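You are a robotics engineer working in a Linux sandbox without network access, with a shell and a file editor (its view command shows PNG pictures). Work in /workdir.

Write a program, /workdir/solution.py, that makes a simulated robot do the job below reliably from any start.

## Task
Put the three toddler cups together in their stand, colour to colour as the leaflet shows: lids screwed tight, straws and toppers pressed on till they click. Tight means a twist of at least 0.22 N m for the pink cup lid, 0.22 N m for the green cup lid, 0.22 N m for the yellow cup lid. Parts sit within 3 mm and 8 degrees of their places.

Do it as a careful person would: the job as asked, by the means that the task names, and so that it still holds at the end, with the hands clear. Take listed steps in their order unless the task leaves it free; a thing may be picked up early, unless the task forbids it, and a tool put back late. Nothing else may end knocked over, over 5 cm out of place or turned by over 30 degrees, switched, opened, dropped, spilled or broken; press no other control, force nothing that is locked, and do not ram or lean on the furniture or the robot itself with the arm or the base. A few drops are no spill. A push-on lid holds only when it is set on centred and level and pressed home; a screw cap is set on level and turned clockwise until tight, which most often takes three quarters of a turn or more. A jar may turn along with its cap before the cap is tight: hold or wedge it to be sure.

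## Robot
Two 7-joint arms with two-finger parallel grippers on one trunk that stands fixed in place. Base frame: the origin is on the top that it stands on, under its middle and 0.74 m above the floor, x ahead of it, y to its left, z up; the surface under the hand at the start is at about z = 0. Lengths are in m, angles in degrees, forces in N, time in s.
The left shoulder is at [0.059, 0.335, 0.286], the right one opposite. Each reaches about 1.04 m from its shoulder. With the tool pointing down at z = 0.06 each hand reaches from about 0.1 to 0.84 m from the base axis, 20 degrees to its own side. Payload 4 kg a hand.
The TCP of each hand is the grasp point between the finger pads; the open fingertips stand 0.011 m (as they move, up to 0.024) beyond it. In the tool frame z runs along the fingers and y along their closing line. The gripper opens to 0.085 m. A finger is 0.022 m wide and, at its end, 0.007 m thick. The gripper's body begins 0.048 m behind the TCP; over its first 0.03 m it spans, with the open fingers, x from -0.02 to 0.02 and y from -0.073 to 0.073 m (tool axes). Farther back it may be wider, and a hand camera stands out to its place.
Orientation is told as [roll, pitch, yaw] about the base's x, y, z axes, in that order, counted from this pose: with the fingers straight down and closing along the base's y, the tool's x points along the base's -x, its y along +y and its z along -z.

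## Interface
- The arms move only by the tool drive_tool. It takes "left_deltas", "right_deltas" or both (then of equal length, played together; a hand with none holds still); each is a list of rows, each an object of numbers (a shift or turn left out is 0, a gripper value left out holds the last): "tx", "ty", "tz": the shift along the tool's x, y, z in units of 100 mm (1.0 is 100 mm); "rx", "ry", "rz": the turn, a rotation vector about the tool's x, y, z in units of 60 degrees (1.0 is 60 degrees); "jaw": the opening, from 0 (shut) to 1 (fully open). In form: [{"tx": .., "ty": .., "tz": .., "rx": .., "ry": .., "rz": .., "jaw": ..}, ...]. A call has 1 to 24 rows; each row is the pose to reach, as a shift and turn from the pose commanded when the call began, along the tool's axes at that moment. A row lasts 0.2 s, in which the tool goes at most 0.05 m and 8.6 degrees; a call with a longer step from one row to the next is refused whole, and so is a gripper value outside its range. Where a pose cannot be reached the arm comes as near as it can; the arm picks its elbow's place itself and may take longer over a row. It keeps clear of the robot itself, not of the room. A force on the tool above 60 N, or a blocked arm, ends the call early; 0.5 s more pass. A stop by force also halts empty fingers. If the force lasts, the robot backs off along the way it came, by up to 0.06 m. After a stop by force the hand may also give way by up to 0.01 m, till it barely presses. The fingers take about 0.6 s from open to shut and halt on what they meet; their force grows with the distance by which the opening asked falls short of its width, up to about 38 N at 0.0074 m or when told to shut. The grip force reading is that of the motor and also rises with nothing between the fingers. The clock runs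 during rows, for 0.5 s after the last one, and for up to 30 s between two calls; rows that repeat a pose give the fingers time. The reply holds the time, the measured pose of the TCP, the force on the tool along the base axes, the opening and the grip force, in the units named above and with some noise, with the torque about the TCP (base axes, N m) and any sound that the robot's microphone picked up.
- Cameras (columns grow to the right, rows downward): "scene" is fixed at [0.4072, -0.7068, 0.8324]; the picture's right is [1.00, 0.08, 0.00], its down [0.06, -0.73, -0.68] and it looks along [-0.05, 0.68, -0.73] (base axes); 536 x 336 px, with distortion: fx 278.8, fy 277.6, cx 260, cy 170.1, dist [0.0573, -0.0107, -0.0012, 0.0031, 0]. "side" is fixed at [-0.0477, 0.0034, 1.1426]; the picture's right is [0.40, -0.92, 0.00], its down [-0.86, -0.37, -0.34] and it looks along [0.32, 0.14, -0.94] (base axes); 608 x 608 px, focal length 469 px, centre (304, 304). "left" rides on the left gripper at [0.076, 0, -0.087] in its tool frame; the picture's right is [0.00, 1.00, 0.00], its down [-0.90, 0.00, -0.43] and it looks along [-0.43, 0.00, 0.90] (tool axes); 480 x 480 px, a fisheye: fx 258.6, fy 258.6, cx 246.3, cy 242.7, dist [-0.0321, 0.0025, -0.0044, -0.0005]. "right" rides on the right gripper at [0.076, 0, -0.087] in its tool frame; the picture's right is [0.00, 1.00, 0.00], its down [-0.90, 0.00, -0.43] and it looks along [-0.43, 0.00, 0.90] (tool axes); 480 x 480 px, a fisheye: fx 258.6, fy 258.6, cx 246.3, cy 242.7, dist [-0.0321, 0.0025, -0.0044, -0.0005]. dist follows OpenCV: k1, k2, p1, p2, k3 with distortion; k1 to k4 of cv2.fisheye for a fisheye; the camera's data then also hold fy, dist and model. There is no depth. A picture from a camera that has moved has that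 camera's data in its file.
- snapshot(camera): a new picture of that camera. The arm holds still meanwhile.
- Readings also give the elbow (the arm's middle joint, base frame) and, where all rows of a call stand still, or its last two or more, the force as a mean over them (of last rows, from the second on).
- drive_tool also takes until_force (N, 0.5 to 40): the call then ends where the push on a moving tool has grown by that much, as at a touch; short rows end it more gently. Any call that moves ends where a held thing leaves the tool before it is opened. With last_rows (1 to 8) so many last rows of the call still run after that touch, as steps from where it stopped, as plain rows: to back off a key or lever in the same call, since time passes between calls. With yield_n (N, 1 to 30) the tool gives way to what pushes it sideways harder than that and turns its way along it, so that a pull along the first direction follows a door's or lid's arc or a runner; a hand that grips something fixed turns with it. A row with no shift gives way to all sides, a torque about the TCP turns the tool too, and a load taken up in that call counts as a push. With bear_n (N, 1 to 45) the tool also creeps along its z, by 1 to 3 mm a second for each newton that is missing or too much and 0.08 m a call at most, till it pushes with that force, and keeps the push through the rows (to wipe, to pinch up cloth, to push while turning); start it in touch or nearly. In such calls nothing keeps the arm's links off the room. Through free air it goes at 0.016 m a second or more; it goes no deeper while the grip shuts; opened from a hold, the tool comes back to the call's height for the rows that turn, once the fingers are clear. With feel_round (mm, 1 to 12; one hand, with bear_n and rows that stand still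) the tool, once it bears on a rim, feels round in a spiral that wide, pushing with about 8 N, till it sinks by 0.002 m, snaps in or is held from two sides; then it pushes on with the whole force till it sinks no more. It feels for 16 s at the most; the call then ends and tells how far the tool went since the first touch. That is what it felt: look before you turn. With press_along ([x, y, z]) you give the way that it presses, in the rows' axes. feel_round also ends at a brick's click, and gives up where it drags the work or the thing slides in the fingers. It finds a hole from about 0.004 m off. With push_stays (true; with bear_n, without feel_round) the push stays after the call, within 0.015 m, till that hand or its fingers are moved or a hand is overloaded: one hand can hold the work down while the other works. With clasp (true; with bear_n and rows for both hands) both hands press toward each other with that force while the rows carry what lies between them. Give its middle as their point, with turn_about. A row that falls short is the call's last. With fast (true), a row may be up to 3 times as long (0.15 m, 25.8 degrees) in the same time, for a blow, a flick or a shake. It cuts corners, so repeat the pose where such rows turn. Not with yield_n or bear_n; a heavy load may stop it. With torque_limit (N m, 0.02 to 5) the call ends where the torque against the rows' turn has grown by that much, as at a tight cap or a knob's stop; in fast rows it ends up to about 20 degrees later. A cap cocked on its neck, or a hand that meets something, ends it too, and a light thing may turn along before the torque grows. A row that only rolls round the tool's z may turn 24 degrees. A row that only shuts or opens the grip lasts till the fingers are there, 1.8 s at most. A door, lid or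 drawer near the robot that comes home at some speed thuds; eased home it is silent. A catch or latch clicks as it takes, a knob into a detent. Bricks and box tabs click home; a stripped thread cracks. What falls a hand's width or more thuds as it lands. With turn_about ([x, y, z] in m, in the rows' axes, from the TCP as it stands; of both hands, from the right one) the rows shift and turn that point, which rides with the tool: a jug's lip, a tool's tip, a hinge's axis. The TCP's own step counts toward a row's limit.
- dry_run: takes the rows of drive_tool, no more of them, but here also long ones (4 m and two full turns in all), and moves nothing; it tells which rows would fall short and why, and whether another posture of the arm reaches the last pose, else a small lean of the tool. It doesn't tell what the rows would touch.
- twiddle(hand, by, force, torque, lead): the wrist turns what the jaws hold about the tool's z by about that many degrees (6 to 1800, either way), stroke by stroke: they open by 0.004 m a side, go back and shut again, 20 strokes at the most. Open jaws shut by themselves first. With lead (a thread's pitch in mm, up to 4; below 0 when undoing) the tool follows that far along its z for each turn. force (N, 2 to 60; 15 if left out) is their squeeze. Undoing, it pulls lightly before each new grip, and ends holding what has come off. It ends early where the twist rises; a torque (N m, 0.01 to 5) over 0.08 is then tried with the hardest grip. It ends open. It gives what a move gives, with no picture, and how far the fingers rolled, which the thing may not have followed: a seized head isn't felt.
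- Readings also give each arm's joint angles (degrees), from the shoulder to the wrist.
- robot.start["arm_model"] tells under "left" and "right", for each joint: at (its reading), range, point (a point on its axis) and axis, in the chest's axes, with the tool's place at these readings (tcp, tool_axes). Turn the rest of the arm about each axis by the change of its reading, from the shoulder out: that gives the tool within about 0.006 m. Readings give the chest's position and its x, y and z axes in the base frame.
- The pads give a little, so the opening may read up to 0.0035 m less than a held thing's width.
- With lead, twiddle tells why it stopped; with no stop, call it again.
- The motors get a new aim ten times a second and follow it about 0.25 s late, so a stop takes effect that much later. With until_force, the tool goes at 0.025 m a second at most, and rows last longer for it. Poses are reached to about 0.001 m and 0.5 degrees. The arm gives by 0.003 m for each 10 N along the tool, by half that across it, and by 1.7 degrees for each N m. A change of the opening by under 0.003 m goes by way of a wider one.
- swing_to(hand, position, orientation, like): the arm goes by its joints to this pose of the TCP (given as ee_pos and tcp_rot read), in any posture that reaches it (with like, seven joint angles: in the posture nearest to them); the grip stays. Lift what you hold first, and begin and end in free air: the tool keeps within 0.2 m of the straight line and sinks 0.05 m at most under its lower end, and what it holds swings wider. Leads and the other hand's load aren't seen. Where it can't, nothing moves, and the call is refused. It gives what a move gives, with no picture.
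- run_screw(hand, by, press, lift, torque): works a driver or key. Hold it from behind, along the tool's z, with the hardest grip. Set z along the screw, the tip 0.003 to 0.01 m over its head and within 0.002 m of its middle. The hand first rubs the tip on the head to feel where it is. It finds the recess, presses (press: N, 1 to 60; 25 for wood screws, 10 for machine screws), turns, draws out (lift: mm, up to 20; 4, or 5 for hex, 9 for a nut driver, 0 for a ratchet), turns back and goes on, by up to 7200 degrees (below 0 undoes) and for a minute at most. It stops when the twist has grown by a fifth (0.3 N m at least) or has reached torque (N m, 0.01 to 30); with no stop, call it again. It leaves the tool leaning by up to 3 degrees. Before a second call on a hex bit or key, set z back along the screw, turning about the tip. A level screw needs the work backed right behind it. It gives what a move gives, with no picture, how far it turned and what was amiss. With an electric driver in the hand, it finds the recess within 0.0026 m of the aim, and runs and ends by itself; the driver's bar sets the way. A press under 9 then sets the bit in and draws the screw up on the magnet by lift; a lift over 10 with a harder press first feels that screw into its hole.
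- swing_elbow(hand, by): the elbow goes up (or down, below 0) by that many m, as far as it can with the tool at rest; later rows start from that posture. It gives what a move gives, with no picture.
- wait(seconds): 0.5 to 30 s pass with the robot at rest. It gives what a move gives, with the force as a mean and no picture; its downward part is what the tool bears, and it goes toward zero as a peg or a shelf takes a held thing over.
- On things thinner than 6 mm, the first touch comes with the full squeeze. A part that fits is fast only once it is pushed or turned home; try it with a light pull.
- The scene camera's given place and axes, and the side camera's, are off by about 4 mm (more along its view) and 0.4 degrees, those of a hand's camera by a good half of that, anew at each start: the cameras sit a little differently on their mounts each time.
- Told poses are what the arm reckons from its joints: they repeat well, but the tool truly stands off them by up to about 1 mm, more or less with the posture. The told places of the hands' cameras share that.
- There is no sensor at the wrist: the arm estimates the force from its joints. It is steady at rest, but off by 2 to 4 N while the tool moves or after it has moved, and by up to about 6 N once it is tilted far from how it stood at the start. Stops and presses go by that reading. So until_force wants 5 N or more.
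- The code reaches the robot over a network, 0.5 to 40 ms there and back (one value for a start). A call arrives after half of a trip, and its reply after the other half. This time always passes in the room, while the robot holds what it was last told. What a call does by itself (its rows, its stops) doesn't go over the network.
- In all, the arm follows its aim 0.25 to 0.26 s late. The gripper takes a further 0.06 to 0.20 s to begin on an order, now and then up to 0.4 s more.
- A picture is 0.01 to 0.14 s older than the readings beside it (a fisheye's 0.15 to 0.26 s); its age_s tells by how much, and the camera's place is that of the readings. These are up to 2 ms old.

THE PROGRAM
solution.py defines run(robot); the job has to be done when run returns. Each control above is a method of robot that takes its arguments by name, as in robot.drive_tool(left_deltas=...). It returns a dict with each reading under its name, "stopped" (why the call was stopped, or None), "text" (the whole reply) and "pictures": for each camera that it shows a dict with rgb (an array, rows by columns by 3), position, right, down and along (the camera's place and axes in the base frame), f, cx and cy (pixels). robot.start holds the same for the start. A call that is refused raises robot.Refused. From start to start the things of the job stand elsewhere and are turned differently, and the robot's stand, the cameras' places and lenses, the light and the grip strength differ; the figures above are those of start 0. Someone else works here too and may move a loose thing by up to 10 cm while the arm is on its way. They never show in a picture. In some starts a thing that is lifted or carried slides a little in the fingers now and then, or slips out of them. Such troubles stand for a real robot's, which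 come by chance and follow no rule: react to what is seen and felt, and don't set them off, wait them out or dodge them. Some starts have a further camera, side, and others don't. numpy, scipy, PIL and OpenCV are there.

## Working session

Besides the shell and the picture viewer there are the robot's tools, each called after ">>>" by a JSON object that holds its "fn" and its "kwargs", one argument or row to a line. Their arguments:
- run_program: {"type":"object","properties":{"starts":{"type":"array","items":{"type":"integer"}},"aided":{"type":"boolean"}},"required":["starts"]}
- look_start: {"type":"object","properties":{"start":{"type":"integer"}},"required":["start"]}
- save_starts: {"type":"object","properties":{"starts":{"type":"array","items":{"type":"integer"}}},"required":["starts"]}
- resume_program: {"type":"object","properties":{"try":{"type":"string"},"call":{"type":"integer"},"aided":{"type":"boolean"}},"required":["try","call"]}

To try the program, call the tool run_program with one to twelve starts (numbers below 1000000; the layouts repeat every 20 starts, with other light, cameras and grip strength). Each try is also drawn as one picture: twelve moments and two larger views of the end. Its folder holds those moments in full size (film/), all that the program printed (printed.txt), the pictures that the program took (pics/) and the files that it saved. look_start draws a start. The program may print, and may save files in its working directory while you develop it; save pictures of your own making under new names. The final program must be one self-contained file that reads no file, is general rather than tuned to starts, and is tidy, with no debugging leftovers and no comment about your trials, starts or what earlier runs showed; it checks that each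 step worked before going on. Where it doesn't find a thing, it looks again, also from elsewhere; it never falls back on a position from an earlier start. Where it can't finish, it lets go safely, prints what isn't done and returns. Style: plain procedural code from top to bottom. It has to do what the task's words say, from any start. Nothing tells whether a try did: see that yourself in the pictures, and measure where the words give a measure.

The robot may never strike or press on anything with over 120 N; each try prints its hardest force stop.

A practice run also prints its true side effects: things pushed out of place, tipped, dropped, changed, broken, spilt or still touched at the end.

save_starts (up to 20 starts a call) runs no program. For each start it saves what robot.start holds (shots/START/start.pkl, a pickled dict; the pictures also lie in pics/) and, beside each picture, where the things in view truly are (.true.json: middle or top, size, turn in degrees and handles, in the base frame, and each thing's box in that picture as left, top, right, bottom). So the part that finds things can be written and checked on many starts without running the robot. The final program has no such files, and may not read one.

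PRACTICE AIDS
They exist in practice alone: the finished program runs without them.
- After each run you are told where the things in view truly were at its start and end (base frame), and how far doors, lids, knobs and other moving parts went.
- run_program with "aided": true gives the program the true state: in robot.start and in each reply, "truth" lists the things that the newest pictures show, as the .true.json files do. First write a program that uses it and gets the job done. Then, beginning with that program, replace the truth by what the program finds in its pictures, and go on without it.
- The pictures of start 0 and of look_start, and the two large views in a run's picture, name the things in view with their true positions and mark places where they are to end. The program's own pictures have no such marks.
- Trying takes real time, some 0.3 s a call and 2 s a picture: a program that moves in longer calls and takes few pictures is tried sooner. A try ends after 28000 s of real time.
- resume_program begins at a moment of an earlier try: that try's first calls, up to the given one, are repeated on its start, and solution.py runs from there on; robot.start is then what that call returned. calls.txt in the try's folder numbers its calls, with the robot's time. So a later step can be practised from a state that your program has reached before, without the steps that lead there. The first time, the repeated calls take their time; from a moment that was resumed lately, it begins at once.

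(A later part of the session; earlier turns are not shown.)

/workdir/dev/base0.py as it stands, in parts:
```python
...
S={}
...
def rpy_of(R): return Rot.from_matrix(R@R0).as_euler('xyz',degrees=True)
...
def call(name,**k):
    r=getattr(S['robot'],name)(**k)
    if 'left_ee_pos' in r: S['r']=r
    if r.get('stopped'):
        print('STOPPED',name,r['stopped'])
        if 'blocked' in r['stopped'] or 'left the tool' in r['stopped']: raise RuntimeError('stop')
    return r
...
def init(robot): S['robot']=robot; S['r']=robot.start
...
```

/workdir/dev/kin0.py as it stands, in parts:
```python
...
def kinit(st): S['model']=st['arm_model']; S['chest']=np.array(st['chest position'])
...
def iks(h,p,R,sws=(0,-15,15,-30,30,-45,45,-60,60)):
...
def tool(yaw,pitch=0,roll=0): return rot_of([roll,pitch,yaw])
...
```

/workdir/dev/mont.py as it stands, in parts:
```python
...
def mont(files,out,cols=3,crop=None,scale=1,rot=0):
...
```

```bash
cd /workdir; for f in dev/base0.py dev/kin0.py dev/cam0.py dev/mont.py dev/all0.py dev/exp4.py truth.py; do echo "#### $f"; cat $f; done
```

```text
#### dev/base0.py
import numpy as np, cv2, pickle, time
from scipy.spatial.transform import Rotation as Rot
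R0=np.diag([-1.,1.,-1.])
S={}
def rot_of(rpy): return Rot.from_euler('xyz',rpy,degrees=True).as_matrix()@R0
def rpy_of(R): return Rot.from_matrix(R@R0).as_euler('xyz',degrees=True)
def pose(h): r=S['r']; return np.array(r[h+'_ee_pos']),rot_of(r[h+'_tcp_rot'])
def call(name,**k):
    r=getattr(S['robot'],name)(**k)
    if 'left_ee_pos' in r: S['r']=r
    if r.get('stopped'):
        print('STOPPED',name,r['stopped'])
        if 'blocked' in r['stopped'] or 'left the tool' in r['stopped']: raise RuntimeError('stop')
    return r
def row(p0,Ra,p,R,jaw=None):
    d=Ra.T@(p-p0)*10; w=np.degrees(Rot.from_matrix(Ra.T@R).as_rotvec())/60
    o=dict(tx=d[0],ty=d[1],tz=d[2],rx=w[0],ry=w[1],rz=w[2]); o={k:float(v) for k,v in o.items()}
    if jaw is not None: o['jaw']=float(jaw)
    return o
def move(h,p,R=None,jaw=None,step=0.045,**k):
    p=np.array(p,float)
    while True:
        p0,Ra=pose(h)
        if R is None: R=Ra
        w=Rot.from_matrix(Ra.T@R).as_rotvec()
        n=int(max(1,np.ceil(np.linalg.norm(p-p0)/step),np.ceil(np.degrees(np.linalg.norm(w))/8)))
        rows=[row(p0,Ra,p0+(p-p0)*i/n,Ra@Rot.from_rotvec(w*i/n).as_matrix(),jaw) for i in range(1,min(n,24)+1)]
        r=call('drive_tool',**{h+'_deltas':rows},**k)
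        if n<=24 or r['stopped']: return r
def grip(h,jaw): return call('drive_tool',**{h+'_deltas':[{'jaw':jaw}]})
def snap(h,name=None):
    r=call('snapshot',camera=h); P=r['pictures'][h]
    if name: pickle.dump(P,open(name+'.pkl','wb')); cv2.imwrite(name+'.png',P['rgb'][:,:,::-1])
    return P
def init(robot): S['robot']=robot; S['r']=robot.start
def show(h):
    r=S['r']; print(h,r['time_s'],r[h+'_ee_pos'],r[h+'_tcp_rot'],'F',r[h+'_ft_force'],'T',r[h+'_torque'],'w',r[h+'_width'],r[h+'_grip_force'],r[h+'_joint angles'])
#### dev/kin0.py
def skew(a): return np.array([[0,-a[2],a[1]],[a[2],0,-a[0]],[-a[1],a[0],0]])
def fk(h,q):
    m=S['model'][h]; R=np.eye(3); t=np.zeros(3); P=[];A=[]
    for i in range(7):
        a=np.array(m['axis'][i]); a=a/np.linalg.norm(a); p=np.array(m['point'][i])+S['chest']
        P.append(R@p+t); A.append(R@a)
        Q=Rot.from_rotvec(a*np.radians(q[i]-m['at'][i])).as_matrix()
        t=t+R@(p-Q@p); R=R@Q
    return R@(np.array(m['tcp'])+S['chest'])+t, R@np.array(m['tool_axes']).T, np.array(P),np.array(A)
def kinit(st): S['model']=st['arm_model']; S['chest']=np.array(st['chest position'])
UP,FORE,HAND=0.4208,0.3143,0.3095
def Rz(a): c,s=np.cos(a),np.sin(a); return np.array([[c,-s,0],[s,c,0],[0,0,1.]])
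def Ry(a): c,s=np.cos(a),np.sin(a); return np.array([[c,0,s],[0,1.,0],[-s,0,c]])
def zyz(M):
    b=np.arccos(np.clip(M[2,2],-1,1)); a=np.arctan2(M[1,2],M[0,2]); c=np.arctan2(M[2,1],-M[2,0])
    return [(a,b,c),(a+np.pi,-b,c+np.pi)]
LIM=np.array([175,126,175,145,175,117,175.])
def iks(h,p,R,sws=(0,-15,15,-30,30,-45,45,-60,60)):
    sg=1 if h=='left' else -1
    Sh=np.array([0.06,0.33*sg,0.2858]); W=np.array(p)-HAND*R[:,2]; d=W-Sh; L=np.linalg.norm(d); u=d/L
    c=(L*L-UP*UP-FORE*FORE)/(2*UP*FORE)
    if abs(c)>1: return []
    q4=np.arccos(c); al=np.arccos((UP*UP+L*L-FORE*FORE)/(2*UP*L))
    v=np.array([0,0,1.])-u*u[2]; v/=np.linalg.norm(v); out=[]
    for sw in sws:
        n=v*np.cos(np.radians(sw))+np.cross(u,v)*np.sin(np.radians(sw))
        z=u*np.cos(al)+n*np.sin(al); y=np.cross(n,u); M=np.c_[np.cross(y,z),y,z]
        a=zyz(M)[0]
        for b in zyz((M@Ry(q4)).T@R@Rz(np.pi)):
            q=np.degrees([-sg*a[0],a[1],sg*a[2],q4,sg*b[0],b[1],sg*b[2]]); q=(q+180)%360-180
            m=(LIM-np.abs(q)).min()
            if m>2: out.append((abs(sw)*0.5+max(0,20-m)*2+abs(q[4])*0.1,q))
    return [q for _,q in sorted(out,key=lambda t:t[0])]
def swing(h,p,R):
    q=iks(h,p,R)[0]
    return call('swing_to',hand=h,position=[float(x) for x in p],orientation=[float(x) for x in rpy_of(R)],like=[float(x) for x in q])
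def tool(yaw,pitch=0,roll=0): return rot_of([roll,pitch,yaw])
def aim(h,cam,target,up=(0,0,1)):
    al=np.array(target,float)-cam; al/=np.linalg.norm(al); dn=np.array(up,float)-al*(al@up); dn/=np.linalg.norm(dn)
    C=np.array([[0,1,0],[-0.9026,0,-0.4305],[-0.4305,0,0.9026]]).T
    R=np.c_[np.cross(dn,al),dn,al]@C.T
    return np.array(cam)-R@np.array([0.076,0,-0.087]),R
#### dev/cam0.py
def cam_axes(P): 
    M=np.array([P['right'],P['down'],P['along']],float); u,_,v=np.linalg.svd(M); return u@v
def project(P,X):
    c=(np.asarray(X,float)-np.asarray(P['position']))@cam_axes(P).T
    x,y,z=c[...,0],c[...,1],c[...,2]; fy=P.get('fy',P['f'])
    if P.get('model')=='fisheye':
        r=np.hypot(x,y)+1e-12; t=np.arctan2(r,z); k=P['dist']; t2=t*t
        s=t*(1+t2*(k[0]+t2*(k[1]+t2*(k[2]+t2*k[3]))))/r; s=np.where(t>1.25,1e4,s)
        return np.stack([P['cx']+P['f']*x*s,P['cy']+fy*y*s],-1)
    x=x/z;y=y/z
    if 'dist' in P:
        k1,k2,p1,p2,k3=P['dist']; r2=x*x+y*y; g=1+r2*(k1+r2*(k2+r2*k3))
        x,y=x*g+2*p1*x*y+p2*(r2+2*x*x),y*g+p1*(r2+2*y*y)+2*p2*x*y
    return np.stack([P['cx']+P['f']*x,P['cy']+fy*y],-1)
def plane(P,o,ex,ey,w,h,res):
    u,v=np.meshgrid((np.arange(int(w/res)+1)*res-w/2),(np.arange(int(h/res)+1)*res-h/2))
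    X=np.array(o)+u[...,None]*np.array(ex)+v[...,None]*np.array(ey)
    uv=project(P,X).astype(np.float32)
    return cv2.remap(P['rgb'],uv[...,0],uv[...,1],cv2.INTER_CUBIC)
def grid(im,w,h,res,step=0.01,gain=1):
    im=np.clip(im*float(gain),0,255).astype(np.uint8); o=im.copy()
    for k in range(-int(w/2/step),int(w/2/step)+1):
        x=int(round((k*step+w/2)/res)); cv2.line(o,(x,0),(x,im.shape[0]),(0,0,255) if k else (255,0,0),1); cv2.putText(im,str(int(round(k*step*1000))),(x+2,12),0,0.4,(255,255,255)); cv2.putText(o,str(int(round(k*step*1000))),(x+2,12),0,0.4,(255,255,255))
    for k in range(-int(h/2/step),int(h/2/step)+1):
        y=int(round((k*step+h/2)/res)); cv2.line(o,(0,y),(im.shape[1],y),(0,0,255) if k else (255,0,0),1); cv2.putText(im,str(int(round(-k*step*1000))),(2,y-2),0,0.4,(255,255,255));cv2.putText(o,str(int(round(-k*step*1000))),(2,y-2),0,0.4,(255,255,255))
    return cv2.addWeighted(im,0.6,o,0.4,0)
def loadpic(f):
    import json
    if f.endswith('.pkl'): return pickle.load(open(f,'rb'))
    P=json.load(open(f[:-4]+'.json')); P['rgb']=cv2.imread(f)[:,:,::-1].copy(); return P
#### dev/mont.py
import sys
from PIL import Image
def mont(files,out,cols=3,crop=None,scale=1,rot=0):
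    ims=[Image.open(f).convert('RGB') if isinstance(f,str) else Image.fromarray(f) for f in files]
    if crop: ims=[i.crop(crop) for i in ims]
    if rot: ims=[i.rotate(rot) for i in ims]
    ims=[i.resize((int(i.width*scale),int(i.height*scale)),Image.LANCZOS) for i in ims]
    w,h=max(i.width for i in ims),max(i.height for i in ims); W=Image.new('RGB',(w*cols,h*((len(ims)+cols-1)//cols)))
    for k,i in enumerate(ims): W.paste(i,(w*(k%cols),h*(k//cols)))
    W.save(out)
#### dev/all0.py
import sys; sys.path.insert(0,'/workdir/dev'); sys.path.insert(0,'/workdir')
for f in ('base0','kin0','cam0'): exec(open(f'/workdir/dev/{f}.py').read())
from mont import mont
np.set_printoptions(precision=4,suppress=True,linewidth=150)
#### dev/exp4.py
def run(robot):
    init(robot); kinit(robot.start); out=[]; truth={}
    def shot(h):
        r=call('snapshot',camera=h); P=dict(r['pictures'][h]); P['read']={k:v for k,v in r.items() if k.startswith(('left_','right_'))}; P['hand']=h; out.append(P)
        for t in r['truth']: truth[(t['name'],round(t['centre'][0],2),round(t['centre'][1],2))]=t
    def sw(h,p,R):
        q=[x for x in iks(h,p,R,sws=(0,))]
        if not q or abs(q[0][2])>90:
            sg=1 if h=='left' else -1; j1=-sg*np.degrees(np.arctan2(p[1]-0.33*sg,p[0]-0.06)); q=[np.array([j1,-10,0,115,0,75,0])]
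        call('swing_to',hand=h,position=[float(x) for x in p],orientation=[float(x) for x in rpy_of(R)],like=[float(x) for x in q[0]])
    t=time.time()
    sw('right',[0.39,-0.42,0.3],tool(180))
    for x,y in ((0.39,0.52),(0.39,0.30),(0.39,0.09),(0.25,0.09),(0.27,0.30),(0.25,0.52)):
        sw('left',[x,y,0.27],tool(180)); shot('left')
    for x,y in ((0.39,-0.42),(0.39,-0.26),(0.39,-0.08),(0.25,-0.08),(0.27,-0.26),(0.27,-0.42)):
        sw('right',[x,y,0.27],tool(180)); shot('right')
    st=[t for t in truth.values() if 'stand' in t['name']][0]; c=st['centre']
    for yaw in (-60,-180,60+0):
        sw('right',[c[0]-0.02,c[1],0.18],tool(yaw)); shot('right')
    pickle.dump(dict(pics=out,truth=list(truth.values()),start={k:v for k,v in robot.start.items()}),open('survey.pkl','wb'))
    print(time.time()-t)
#### truth.py
import json,glob
def things(s):
    out=[]
    for f in glob.glob(f'/workdir/shots/{s}/pics/*.true.json'):
        for t in json.load(open(f))['things']:
            if not any(o['name']==t['name'] and o['centre']==t['centre'] for o in out): out.append(t)
    return sorted(out,key=lambda t:t['name'])
if __name__=='__main__':
    import pickle
    for s in range(20):
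        st=pickle.load(open(f'shots/{s}/start.pkl','rb'))
        print('---',s,list(st['pictures']),st['left_ee_pos'],st['right_ee_pos'], st['chest position'])
        for t in things(s): print('  ',t['name'][:22].ljust(22),t['centre'],t['yaw'],t['tilt'],t['foot_top_z'], t['size'] if s<1 else '')
```

View /workdir/start0/pics/000_scene.png

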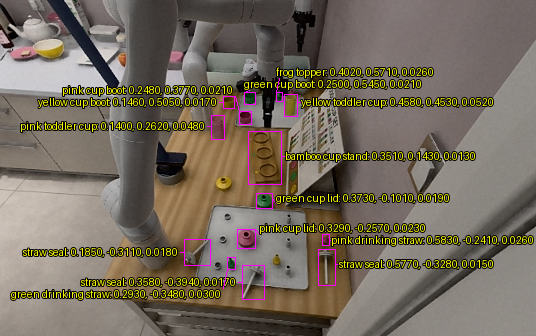

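```bash
cd /workdir; python -c "
exec(open('dev/all0.py').read())
d=pickle.load(open('runs/011_start100/survey.pkl','rb'))
mont([p['rgb'] for p in d['pics'][:12]],'v/a.png',cols=4,scale=0.85)
print(d['start'].keys()); print(d['pics'][0].keys()); print(d['truth'][0])
for t in d['truth']: print(t['name'],t['centre'],t['tilt'])
"; cat start0/pics/000_side.true.json | head -c 1500
```

```text
dict_keys(['stopped', 'text', 'time_s', 'left_ee_pos', 'left_tcp_rot', 'left_ft_force', 'left_torque', 'left_width', 'left_grip_force', 'left_joint angles', 'left_elbow', 'right_ee_pos', 'right_tcp_rot', 'right_ft_force', 'right_torque', 'right_width', 'right_grip_force', 'right_joint angles', 'right_elbow', 'chest position', 'chest axes', 'truth', 'pictures', 'arm_model'])
dict_keys(['position', 'right', 'down', 'along', 'f', 'cx', 'cy', 'fy', 'dist', 'model', 'age_s', 'rgb', 'read', 'hand'])
{'name': 'bamboo cup stand', 'centre': [0.351, 0.143, 0.013], 'size': [0.3, 0.1, 0.026], 'yaw': -77.0, 'tilt': 0, 'foot_top_z': [0.0, 0.026]}
bamboo cup stand [0.351, 0.143, 0.013] 0
pink cup boot [0.248, 0.377, 0.021] 0
pink toddler cup [0.14, 0.262, 0.048] 0
straw seal [0.358, -0.394, 0.017] 74
green cup boot [0.25, 0.545, 0.021] 0
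green toddler cup [0.338, 0.544, 0.052] 0
straw seal [0.185, -0.311, 0.018] 82
yellow cup boot [0.146, 0.505, 0.017] 0
yellow toddler cup [0.458, 0.453, 0.052] 0
straw seal [0.577, -0.328, 0.015] 76
pink cup lid [0.329, -0.257, 0.023] 0
pink drinking straw [0.583, -0.241, 0.026] 0
rabbit topper [0.464, 0.585, 0.032] 0
green cup lid [0.373, -0.101, 0.019] 0
green drinking straw [0.293, -0.348, 0.03] 0
frog topper [0.402, 0.571, 0.026] 0cat: start0/pics/000_side.true.json: No such file or directory
```

View /workdir/v/a.png

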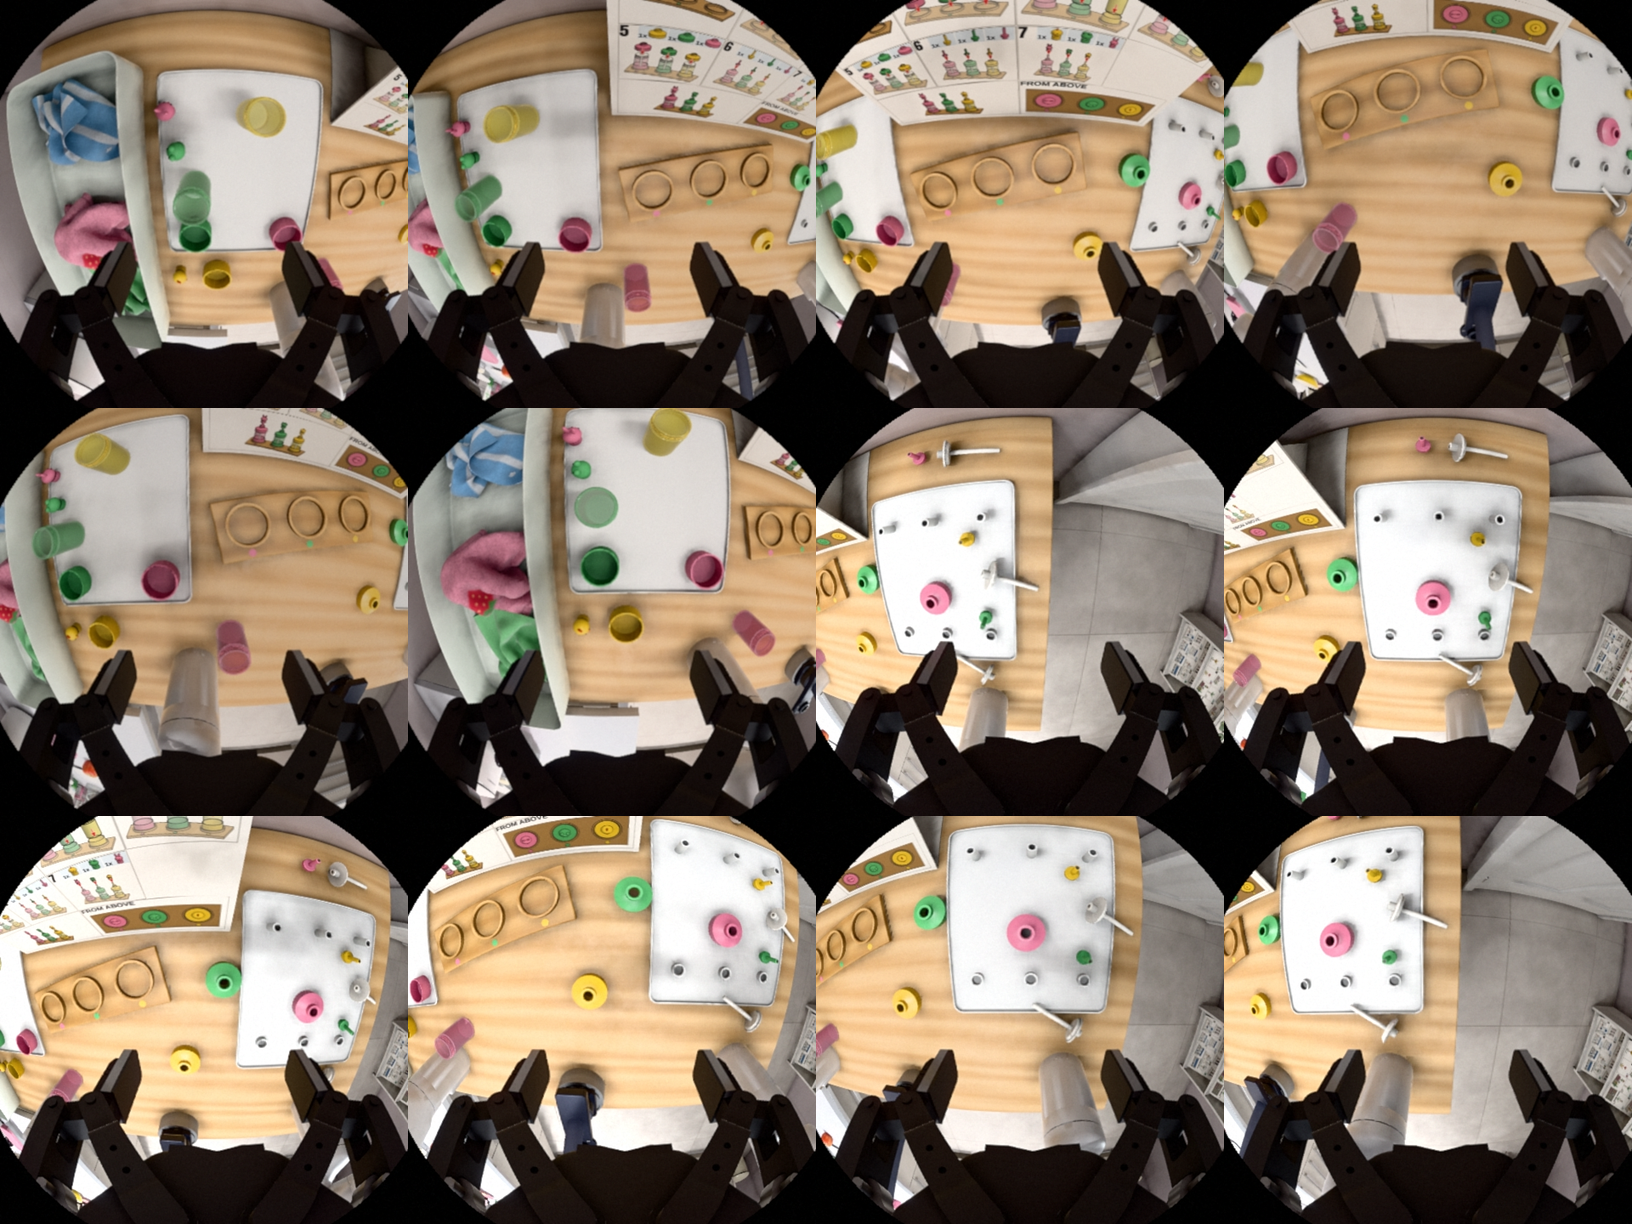

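```bash
cd /workdir; head -c 2500 runs/011_start100/calls.txt; echo; cat dev/exp1.py | head -60; python -c "
import pickle
for s in range(20):
    st=pickle.load(open(f'shots/{s}/start.pkl','rb')); print(s,list(st['pictures']),st['left_ee_pos'],st['left_tcp_rot'],st['right_ee_pos'],st['right_tcp_rot'])
"
```

```text
1 6.5 s swing_to
2 15.6 s swing_to
3 15.7 s snapshot
4 18.2 s swing_to
5 18.2 s snapshot
6 20.5 s swing_to
7 20.5 s snapshot
8 22.0 s swing_to
9 22.0 s snapshot
10 25.0 s swing_to
11 25.0 s snapshot
12 28.2 s swing_to
13 28.2 s snapshot
14 29.2 s swing_to
15 29.2 s snapshot
16 31.3 s swing_to
17 31.4 s snapshot
18 33.4 s swing_to
19 33.4 s snapshot
20 34.9 s swing_to
21 34.9 s snapshot
22 37.8 s swing_to
23 37.8 s snapshot
24 40.3 s swing_to
25 40.3 s snapshot
26 44.0 s swing_to
27 44.1 s snapshot
28 50.9 s swing_to
29 50.9 s snapshot
30 61.7 s swing_to
31 61.7 s snapshot

def other(h): return 'left' if h=='right' else 'right'
HOME={'left':[0.38,0.42,0.3],'right':[0.38,-0.35,0.3]}
def home(h): swing(h,HOME[h],tool(-90 if h=='left' else 90))
def sideview(o,O,name,dist=0.12):
    sg=1 if o=='left' else -1
    O=np.array(O); cam=O+[0,sg*dist,0]
    p,R=aim(o,cam,O-[0,0,dist*np.tan(np.radians(20))],up=(0,0,-1))
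    return p,R
def pick(h,p,R,name):
    p=np.array(p)
    swing(h,[p[0],p[1],0.25],R); move(h,p+[0,0,0.08],R,jaw=1); snap(h,name+'_hover')
    move(h,p,R,until_force=8); snap(h,name+'_at'); grip(h,0); print('grip',name); show(h)
    move(h,[p[0],p[1],0.25],R); snap(h,name+'_held')
def present(h,name,zoff=0,yaws=(0,90)):
    o=other(h); O=np.array([0.36,0,0.3]); sg=1 if h=='left' else -1
    swing(h,O,tool(-sg*90))
    p,R=sideview(o,O+[0,0,zoff],name); grip(o,0)
    swing(o,p-R[:,2]*0.08,R); move(o,p,R)
    for y in yaws:
        move(h,O,tool(-sg*90+sg*y*0.6)); snap(o,f'{name}_side{y}'); pickle.dump(pose(h),open(f'{name}_side{y}_pose.pkl','wb'))
    move(o,p-R[:,2]*0.08,R); home(o)
def down(h,p,R,z0,z1,step=0.002,fmax=15):
    move(h,[p[0],p[1],z0],R); f0=np.array(call('wait',seconds=0.5)[h+'_ft_force'])
    z=z0
    while z>z1:
        z-=step; r=move(h,[p[0],p[1],z],R); f=np.array(r[h+'_ft_force'])-f0
        print('  z %.4f'%z,r[h+'_ee_pos'],np.round(f,1),[l for l in r['text'].split('\n') if 'sound' in l or 'click' in l or 'hear' in l])
        if f[2]>fmax: break
def run(robot):
    init(robot); kinit(robot.start)
    a=np.radians(-87); ring=np.array([0.311,0.153])+0.006*np.array([-np.sin(a),np.cos(a)])
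    home('left'); home('right')
    pick('left',[0.271,0.429,0.036],tool(-90,0,0) if 0 else Rot.from_euler('y',10,degrees=True).as_matrix()@tool(-90),'boot')
    move('left',[0.33,0.40,0.25])
    Rb=pose('left')[1]
    swing('left',[ring[0],ring[1],0.25],Rz(np.radians(-40))@Rb); Rb=Rz(np.radians(-40))@Rb
    move('left',[ring[0],ring[1],0.10],Rb); snap('left','boot_over')
    down('left',ring,Rb,0.062,0.035); grip('left',0.9); move('left',[ring[0],ring[1],0.12],Rb); snap('left','boot_in'); move('left',[ring[0],ring[1],0.25],Rb)
    pick('left',[0.402,0.574,0.085],tool(-90),'cup'); present('left','cup',-0.02)
    swing('left',[ring[0],ring[1],0.25],tool(-90)); move('left',[ring[0],ring[1],0.17]); snap('left','cup_over')
    down('left',ring,tool(-90),0.133,0.09,0.003); grip('left',0.9); move('left',[ring[0],ring[1],0.18]); snap('left','cup_in'); move('left',[ring[0],ring[1],0.3]); home('left')
    pick('right',[0.413,-0.215,0.104],tool(90),'seal'); present('right','seal',-0.03)
    swing('right',[ring[0],ring[1],0.25],tool(90)); snap('right','seal_over')
    down('right',ring,tool(90),0.140,0.10); grip('right',0.5); move('right',[ring[0],ring[1],0.17]); snap('right','seal_in'); move('right',[ring[0],ring[1],0.3])
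    pick('right',[0.358,-0.138,0.02],tool(90),'lid'); present('right','lid',0)
0 ['scene', 'right', 'left', 'side'] [0.4777, 0.5947, 0.2754] [0.0, 0.0, 0.0] [0.3751, 0.0257, 0.2985] [0.0, 0.0, 0.1]
1 ['scene', 'right', 'left', 'side'] [0.4646, 0.5537, 0.3373] [0.1, 0.0, 0.1] [0.3723, 0.0531, 0.3055] [0.0, 0.0, 0.1]
2 ['scene', 'right', 'left', 'side'] [0.4198, 0.1874, 0.3358] [0.0, 0.0, 0.0] [0.4983, -0.2174, 0.2547] [0.0, -0.1, 0.0]
3 ['scene', 'right', 'left', 'side'] [0.4309, 0.16, 0.3015] [0.0, 0.0, 0.0] [0.4731, -0.2674, 0.2646] [0.0, 0.0, 0.0]
4 ['scene', 'right', 'left', 'side'] [0.4235, 0.4268, 0.3127] [0.0, 0.1, 0.1] [0.3744, 0.0392, 0.3252] [0.0, -0.1, 0.0]
5 ['scene', 'right', 'left', 'side'] [0.409, 0.2092, 0.3038] [0.0, 0.1, 0.3] [0.4485, -0.1014, 0.281] [0.0, 0.0, 0.0]
6 ['scene', 'right', 'left', 'side'] [0.4077, 0.632, 0.2898] [0.0, 0.1, 0.1] [0.3736, 0.0402, 0.2689] [0.0, 0.1, 0.1]
7 ['scene', 'right', 'left', 'side'] [0.4294, 0.5579, 0.2609] [0.0, 0.0, 0.1] [0.3762, 0.0042, 0.2402] [0.0, 0.0, 0.0]
8 ['scene', 'right', 'left', 'side'] [0.4643, 0.5439, 0.2727] [0.0, 0.0, 0.0] [0.3753, 0.0255, 0.2839] [0.0, 0.0, 0.1]
9 ['scene', 'right', 'left', 'side'] [0.4293, 0.6009, 0.3304] [0.0, 0.0, 0.0] [0.3745, 0.0342, 0.3383] [0.0, 0.0, 0.0]
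10 ['scene', 'right', 'left', 'side'] [0.442, 0.6089, 0.2805] [0.0, 0.0, 0.0] [0.3763, 0.0023, 0.3177] [0.0, 0.0, 0.0]
11 ['scene', 'right', 'left', 'side'] [0.4561, 0.4879, 0.2974] [0.0, 0.0, 0.0] [0.3759, 0.0278, 0.3355] [0.1, -0.1, -0.1]
12 ['scene', 'right', 'left', 'side'] [0.4461, 0.4407, 0.2645] [0.0, 0.0, 0.0] [0.3758, -0.0244, 0.3307] [0.0, -0.1, 0.0]
13 ['scene', 'right', 'left', 'side'] [0.5368, 0.4502, 0.2665] [0.0, 0.0, -0.1] [0.4525, -0.0839, 0.3188] [0.0, -0.1, 0.0]
14 ['scene', 'right', 'left', 'side'] [0.4638, 0.5189, 0.2592] [0.0, 0.1, 0.0] [0.372, 0.0551, 0.2978] [0.0, 0.0, 0.0]
15 ['scene', 'right', 'left', 'side'] [0.4274, 0.1703, 0.3224] [0.0, 0.0, -0.3] [0.4436, -0.1216, 0.2961] [0.0, -0.1, 0.2]
16 ['scene', 'right', 'left', 'side'] [0.4092, 0.6313, 0.3269] [-0.1, 0.0, 0.2] [0.3769, 0.0038, 0.2558] [0.1, 0.0, -0.2]
17 ['scene', 'right', 'left', 'side'] [0.4552, 0.5568, 0.2883] [0.0, 0.0, 0.1] [0.376, 0.0137, 0.2433] [0.0, 0.0, 0.0]
18 ['scene', 'right', 'left', 'side'] [0.3912, 0.5614, 0.3505] [0.0, 0.0, 0.2] [0.3712, 0.0598, 0.2723] [0.0, 0.1, 0.1]
19 ['scene', 'right', 'left', 'side'] [0.4056, 0.2167, 0.2738] [0.0, 0.0, 0.1] [0.4477, -0.1049, 0.2794] [0.0, 0.0, 0.0]
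```

```bash
cd /workdir; cat > dev/exp5.py <<'EOF'
def run(robot):
    init(robot); kinit(robot.start); out=[]; truth={}
    def shot(h,tag):
        r=call('snapshot',camera=h); P=dict(r['pictures'][h]); P['read']={k:v for k,v in S['r'].items() if k.startswith(('left_','right_'))}; P['hand']=h; P['tag']=tag; out.append(P)
        for t in r['truth']: truth[(t['name'],round(t['centre'][0],2),round(t['centre'][1],2))]=t
    def sw(h,p,R):
        q=[x for x in iks(h,p,R,sws=(0,)) if abs(x[4])<90 and abs(x[2])<90]
        if not q:
            sg=1 if h=='left' else -1; j1=-sg*np.degrees(np.arctan2(p[1]-0.33*sg,p[0]-0.06)); q=[np.array([j1,-10,0,115,0,75,0])]
        try: call('swing_to',hand=h,position=[float(x) for x in p],orientation=[float(x) for x in rpy_of(R)],like=[float(x) for x in q[0]]); return True
        except robot.Refused as e: print('refused',h,p,e); return False
    def calib(h):
        sg=1 if h=='left' else -1
        c=[t for t in truth.values() if 'stand' in t['name']][0]['centre']; p=[min(c[0],0.33)-0.03,c[1],0.19]
        az=np.degrees(np.arctan2(p[1]-0.33*sg,p[0]-0.06))
        for d in (0,-110,110):
            if sw(h,p,tool(180+az+d)): shot(h,'calib')
            if d<0: sw(h,p,tool(180+az))
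    t=time.time()
    sw('right',[0.39,-0.42,0.3],tool(180))
    for x,y in ((0.39,0.52),(0.39,0.30),(0.39,0.09),(0.25,0.09),(0.27,0.30),(0.25,0.52)):
        sw('left',[x,y,0.27],tool(180)); shot('left','survey')
    for x,y in ((0.39,-0.42),(0.39,-0.26),(0.39,-0.08),(0.25,-0.08),(0.27,-0.26),(0.27,-0.42)):
        sw('right',[x,y,0.27],tool(180)); shot('right','survey')
    for s in [t for t in truth.values() if 'seal' in t['name']]:
        c=np.array(s['centre'][:2]); d=c-[0.06,-0.33]; r=np.linalg.norm(d); u=d/r
        if r<0.2: continue
        rr=max(0.30,r-0.06); p=np.r_[np.array([0.06,-0.33])+u*rr,0.16 if s['tilt']>30 else 0.19]
        if p[1]>-0.2 and p[0]>0.38: continue
        az=np.degrees(np.arctan2(u[1],u[0]))
        for k in (-1,1):
            pp=p+k*0.035*np.array([-u[1],u[0],0])
            if sw('right',pp,tool(180+az)): shot('right','seal')
    if robot.start['right_ee_pos'][2]*1e4%4<1.5:
        sw('right',[0.3,-0.3,0.28],tool(180)); calib('right')
    pickle.dump(dict(pics=out,truth=list(truth.values()),start={k:v for k,v in robot.start.items()}),open('survey.pkl','wb'))
    print(time.time()-t)
EOF
cat dev/base0.py dev/kin0.py dev/exp5.py > solution.py
```

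```text
(no output)
```

>>> {"fn": "run_program", "kwargs": {
  "starts": [101,102,103],
  "aided": true
}}

```text
start 101: the program ran to its end; ended at 52 s after 37 calls; force stops 0; side effects: none; picture: runs/012_start101/film.png
truly, at the start (base frame, m): bamboo cup stand middle [0.262, 0.131, 0.013], turned 35.0 degrees; pink cup boot middle [0.453, 0.412, 0.021], turned -64.0 degrees; pink toddler cup middle [0.462, 0.5, 0.052], turned -11.0 degrees; straw seal middle [0.323, -0.057, 0.015], turned 91.0 degrees; green cup boot middle [0.253, 0.45, 0.021], turned 90.0 degrees; green toddler cup middle [0.562, 0.406, 0.048], turned -124.0 degrees; straw seal middle [0.435, -0.247, 0.019], turned 167.0 degrees; yellow cup boot middle [0.554, 0.493, 0.017], turned -79.0 degrees; yellow toddler cup middle [0.326, 0.369, 0.052], turned 60.0 degrees; straw seal middle [0.536, -0.322, 0.018], turned 112.0 degrees; pink cup lid middle [0.366, -0.33, 0.023], turned -117.0 degrees; pink drinking straw middle [0.578, -0.151, 0.026], turned 14.0 degrees; rabbit topper middle [0.312, 0.573, 0.032], turned 155.0 degrees; green cup lid middle [0.153, -0.342, 0.019], turned -95.0 degrees; green drinking straw middle [0.3, -0.443, 0.026], turned -7.0 degrees; frog topper middle [0.229, 0.29, 0.022], turned 101.0 degrees
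truly, at the end (base frame, m): bamboo cup stand middle [0.262, 0.131, 0.013], turned 35.0 degrees; pink cup boot middle [0.453, 0.412, 0.021], turned -64.0 degrees; pink toddler cup middle [0.462, 0.5, 0.052], turned -11.0 degrees; straw seal middle [0.323, -0.057, 0.015], turned 91.0 degrees; green cup boot middle [0.253, 0.45, 0.021], turned 90.0 degrees; green toddler cup middle [0.562, 0.406, 0.048], turned -124.0 degrees; straw seal middle [0.435, -0.247, 0.019], turned 167.0 degrees; yellow cup boot middle [0.554, 0.493, 0.017], turned -79.0 degrees; yellow toddler cup middle [0.326, 0.369, 0.052], turned 60.0 degrees; straw seal middle [0.536, -0.322, 0.018], turned 112.0 degrees; pink cup lid middle [0.366, -0.33, 0.023], turned -117.0 degrees; pink drinking straw middle [0.578, -0.151, 0.026], turned 14.0 degrees; rabbit topper middle [0.312, 0.573, 0.032], turned 155.0 degrees; green cup lid middle [0.153, -0.342, 0.019], turned -95.0 degrees; frog topper middle [0.229, 0.29, 0.022], turned 101.0 degrees; yellow cup lid middle [0.319, -0.219, 0.023], turned 5.0 degrees
75.79871821403503

start 102: the program ran to its end; ended at 76 s after 45 calls; force stops 0; side effects: none; picture: runs/012_start102/film.png
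truly, at the start (base frame, m): bamboo cup stand middle [0.308, -0.083, 0.013], turned -96.0 degrees; pink cup boot middle [0.263, 0.303, 0.021], turned -5.0 degrees; pink toddler cup middle [0.434, 0.268, 0.052], turned 64.0 degrees; straw seal middle [0.141, -0.146, 0.015], turned -35.0 degrees; green cup boot middle [0.317, 0.227, 0.021], turned -90.0 degrees; green toddler cup middle [0.45, 0.365, 0.052], turned 114.0 degrees; straw seal middle [0.403, -0.376, 0.019], turned 101.0 degrees; yellow cup boot middle [0.317, 0.403, 0.021], turned -90.0 degrees; yellow toddler cup middle [0.343, 0.152, 0.048], turned 5.0 degrees; straw seal middle [0.423, -0.578, 0.015], turned -88.0 degrees; pink cup lid middle [0.295, -0.45, 0.023], turned -162.0 degrees; pink drinking straw middle [0.508, -0.52, 0.026], turned -98.0 degrees; rabbit topper middle [0.112, 0.229, 0.028], turned -137.0 degrees; green cup lid middle [0.279, -0.353, 0.023], turned -2.0 degrees; green drinking straw middle [0.18, -0.352, 0.03], turned 82.0 degrees; frog topper middle [0.217, 0.235, 0.026], turned -59.0 degrees
truly, at the end (base frame, m): bamboo cup stand middle [0.308, -0.083, 0.013], turned -96.0 degrees; pink cup boot middle [0.263, 0.303, 0.021], turned -5.0 degrees; pink toddler cup middle [0.434, 0.268, 0.052], turned 64.0 degrees; straw seal middle [0.141, -0.146, 0.015], turned -35.0 degrees; green cup boot middle [0.317, 0.227, 0.021], turned -90.0 degrees; green toddler cup middle [0.45, 0.365, 0.052], turned 114.0 degrees; straw seal middle [0.403, -0.376, 0.019], turned 101.0 degrees; yellow cup boot middle [0.317, 0.403, 0.021], turned -90.0 degrees; yellow toddler cup middle [0.343, 0.152, 0.048], turned 5.0 degrees; straw seal middle [0.423, -0.578, 0.015], turned -88.0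 degrees; pink cup lid middle [0.295, -0.45, 0.023], turned -162.0 degrees; pink drinking straw middle [0.508, -0.52, 0.026], turned -98.0 degrees; rabbit topper middle [0.112, 0.229, 0.028], turned -137.0 degrees; green cup lid middle [0.279, -0.353, 0.023], turned -2.0 degrees; green drinking straw middle [0.18, -0.352, 0.03], turned 82.0 degrees; frog topper middle [0.217, 0.235, 0.026], turned -59.0 degrees
104.0333981513977

start 103: the program ran to its end; ended at 71 s after 45 calls; force stops 0; side effects: none; picture: runs/012_start103/film.png
truly, at the start (base frame, m): bamboo cup stand middle [0.242, -0.082, 0.013], turned -111.0 degrees; pink cup boot middle [0.308, 0.315, 0.021], turned -90.0 degrees; pink toddler cup middle [0.32, 0.138, 0.048], turned -27.0 degrees; straw seal middle [0.492, -0.365, 0.017], turned -87.0 degrees; green cup boot middle [0.308, 0.227, 0.021], turned -90.0 degrees; green toddler cup middle [0.385, 0.339, 0.052], turned 78.0 degrees; straw seal middle [0.435, -0.47, 0.019], turned -140.0 degrees; yellow cup boot middle [0.308, 0.403, 0.021], turned -90.0 degrees; yellow toddler cup middle [0.542, 0.262, 0.048], turned -149.0 degrees; straw seal middle [0.245, -0.407, 0.019], turned 29.0 degrees; pink cup lid middle [0.273, -0.506, 0.023], turned 159.0 degrees; pink drinking straw middle [0.118, -0.418, 0.026], turned 35.0 degrees; rabbit topper middle [0.057, 0.167, 0.028], turned 121.0 degrees; green cup lid middle [0.347, -0.32, 0.023], turned -42.0 degrees; green drinking straw middle [0.169, -0.293, 0.03], turned 26.0 degrees; frog topper middle [0.202, 0.285, 0.026], turned -134.0 degrees
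truly, at the end (base frame, m): bamboo cup stand middle [0.242, -0.082, 0.013], turned -111.0 degrees; pink cup boot middle [0.308, 0.315, 0.021], turned -90.0 degrees; pink toddler cup middle [0.32, 0.138, 0.048], turned -27.0 degrees; straw seal middle [0.492, -0.365, 0.017], turned -87.0 degrees; green cup boot middle [0.308, 0.227, 0.021], turned -90.0 degrees; green toddler cup middle [0.385, 0.339, 0.052], turned 78.0 degrees; straw seal middle [0.435, -0.47, 0.019], turned -140.0 degrees; yellow cup boot middle [0.308, 0.403, 0.021], turned -90.0 degrees; yellow toddler cup middle [0.542, 0.262, 0.048], turned -149.0 degrees; straw seal middle [0.245, -0.407, 0.019], turned 29.0 degrees; pink cup lid middle [0.273, -0.506, 0.023], turned 159.0 degrees; pink drinking straw middle [0.118, -0.418, 0.026], turned 35.0 degrees; rabbit topper middle [0.057, 0.167, 0.028], turned 121.0 degrees; green cup lid middle [0.347, -0.32, 0.023], turned -42.0 degrees; green drinking straw middle [0.169, -0.293, 0.03], turned 26.0 degrees; frog topper middle [0.202, 0.285, 0.026], turned -134.0 degrees
100.32188320159912
```

```bash
cd /workdir; python -c "
exec(open('dev/all0.py').read())
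ims=[]
for s in (101,102,103):
    d=pickle.load(open(f'runs/012_start{s}/survey.pkl','rb'))
    ims+=[p['rgb'] for p in d['pics'] if p['tag']!='survey']
print(len(ims))
mont(ims[:20],'v/a.png',cols=5,scale=0.75)
"
```

```text
24
```

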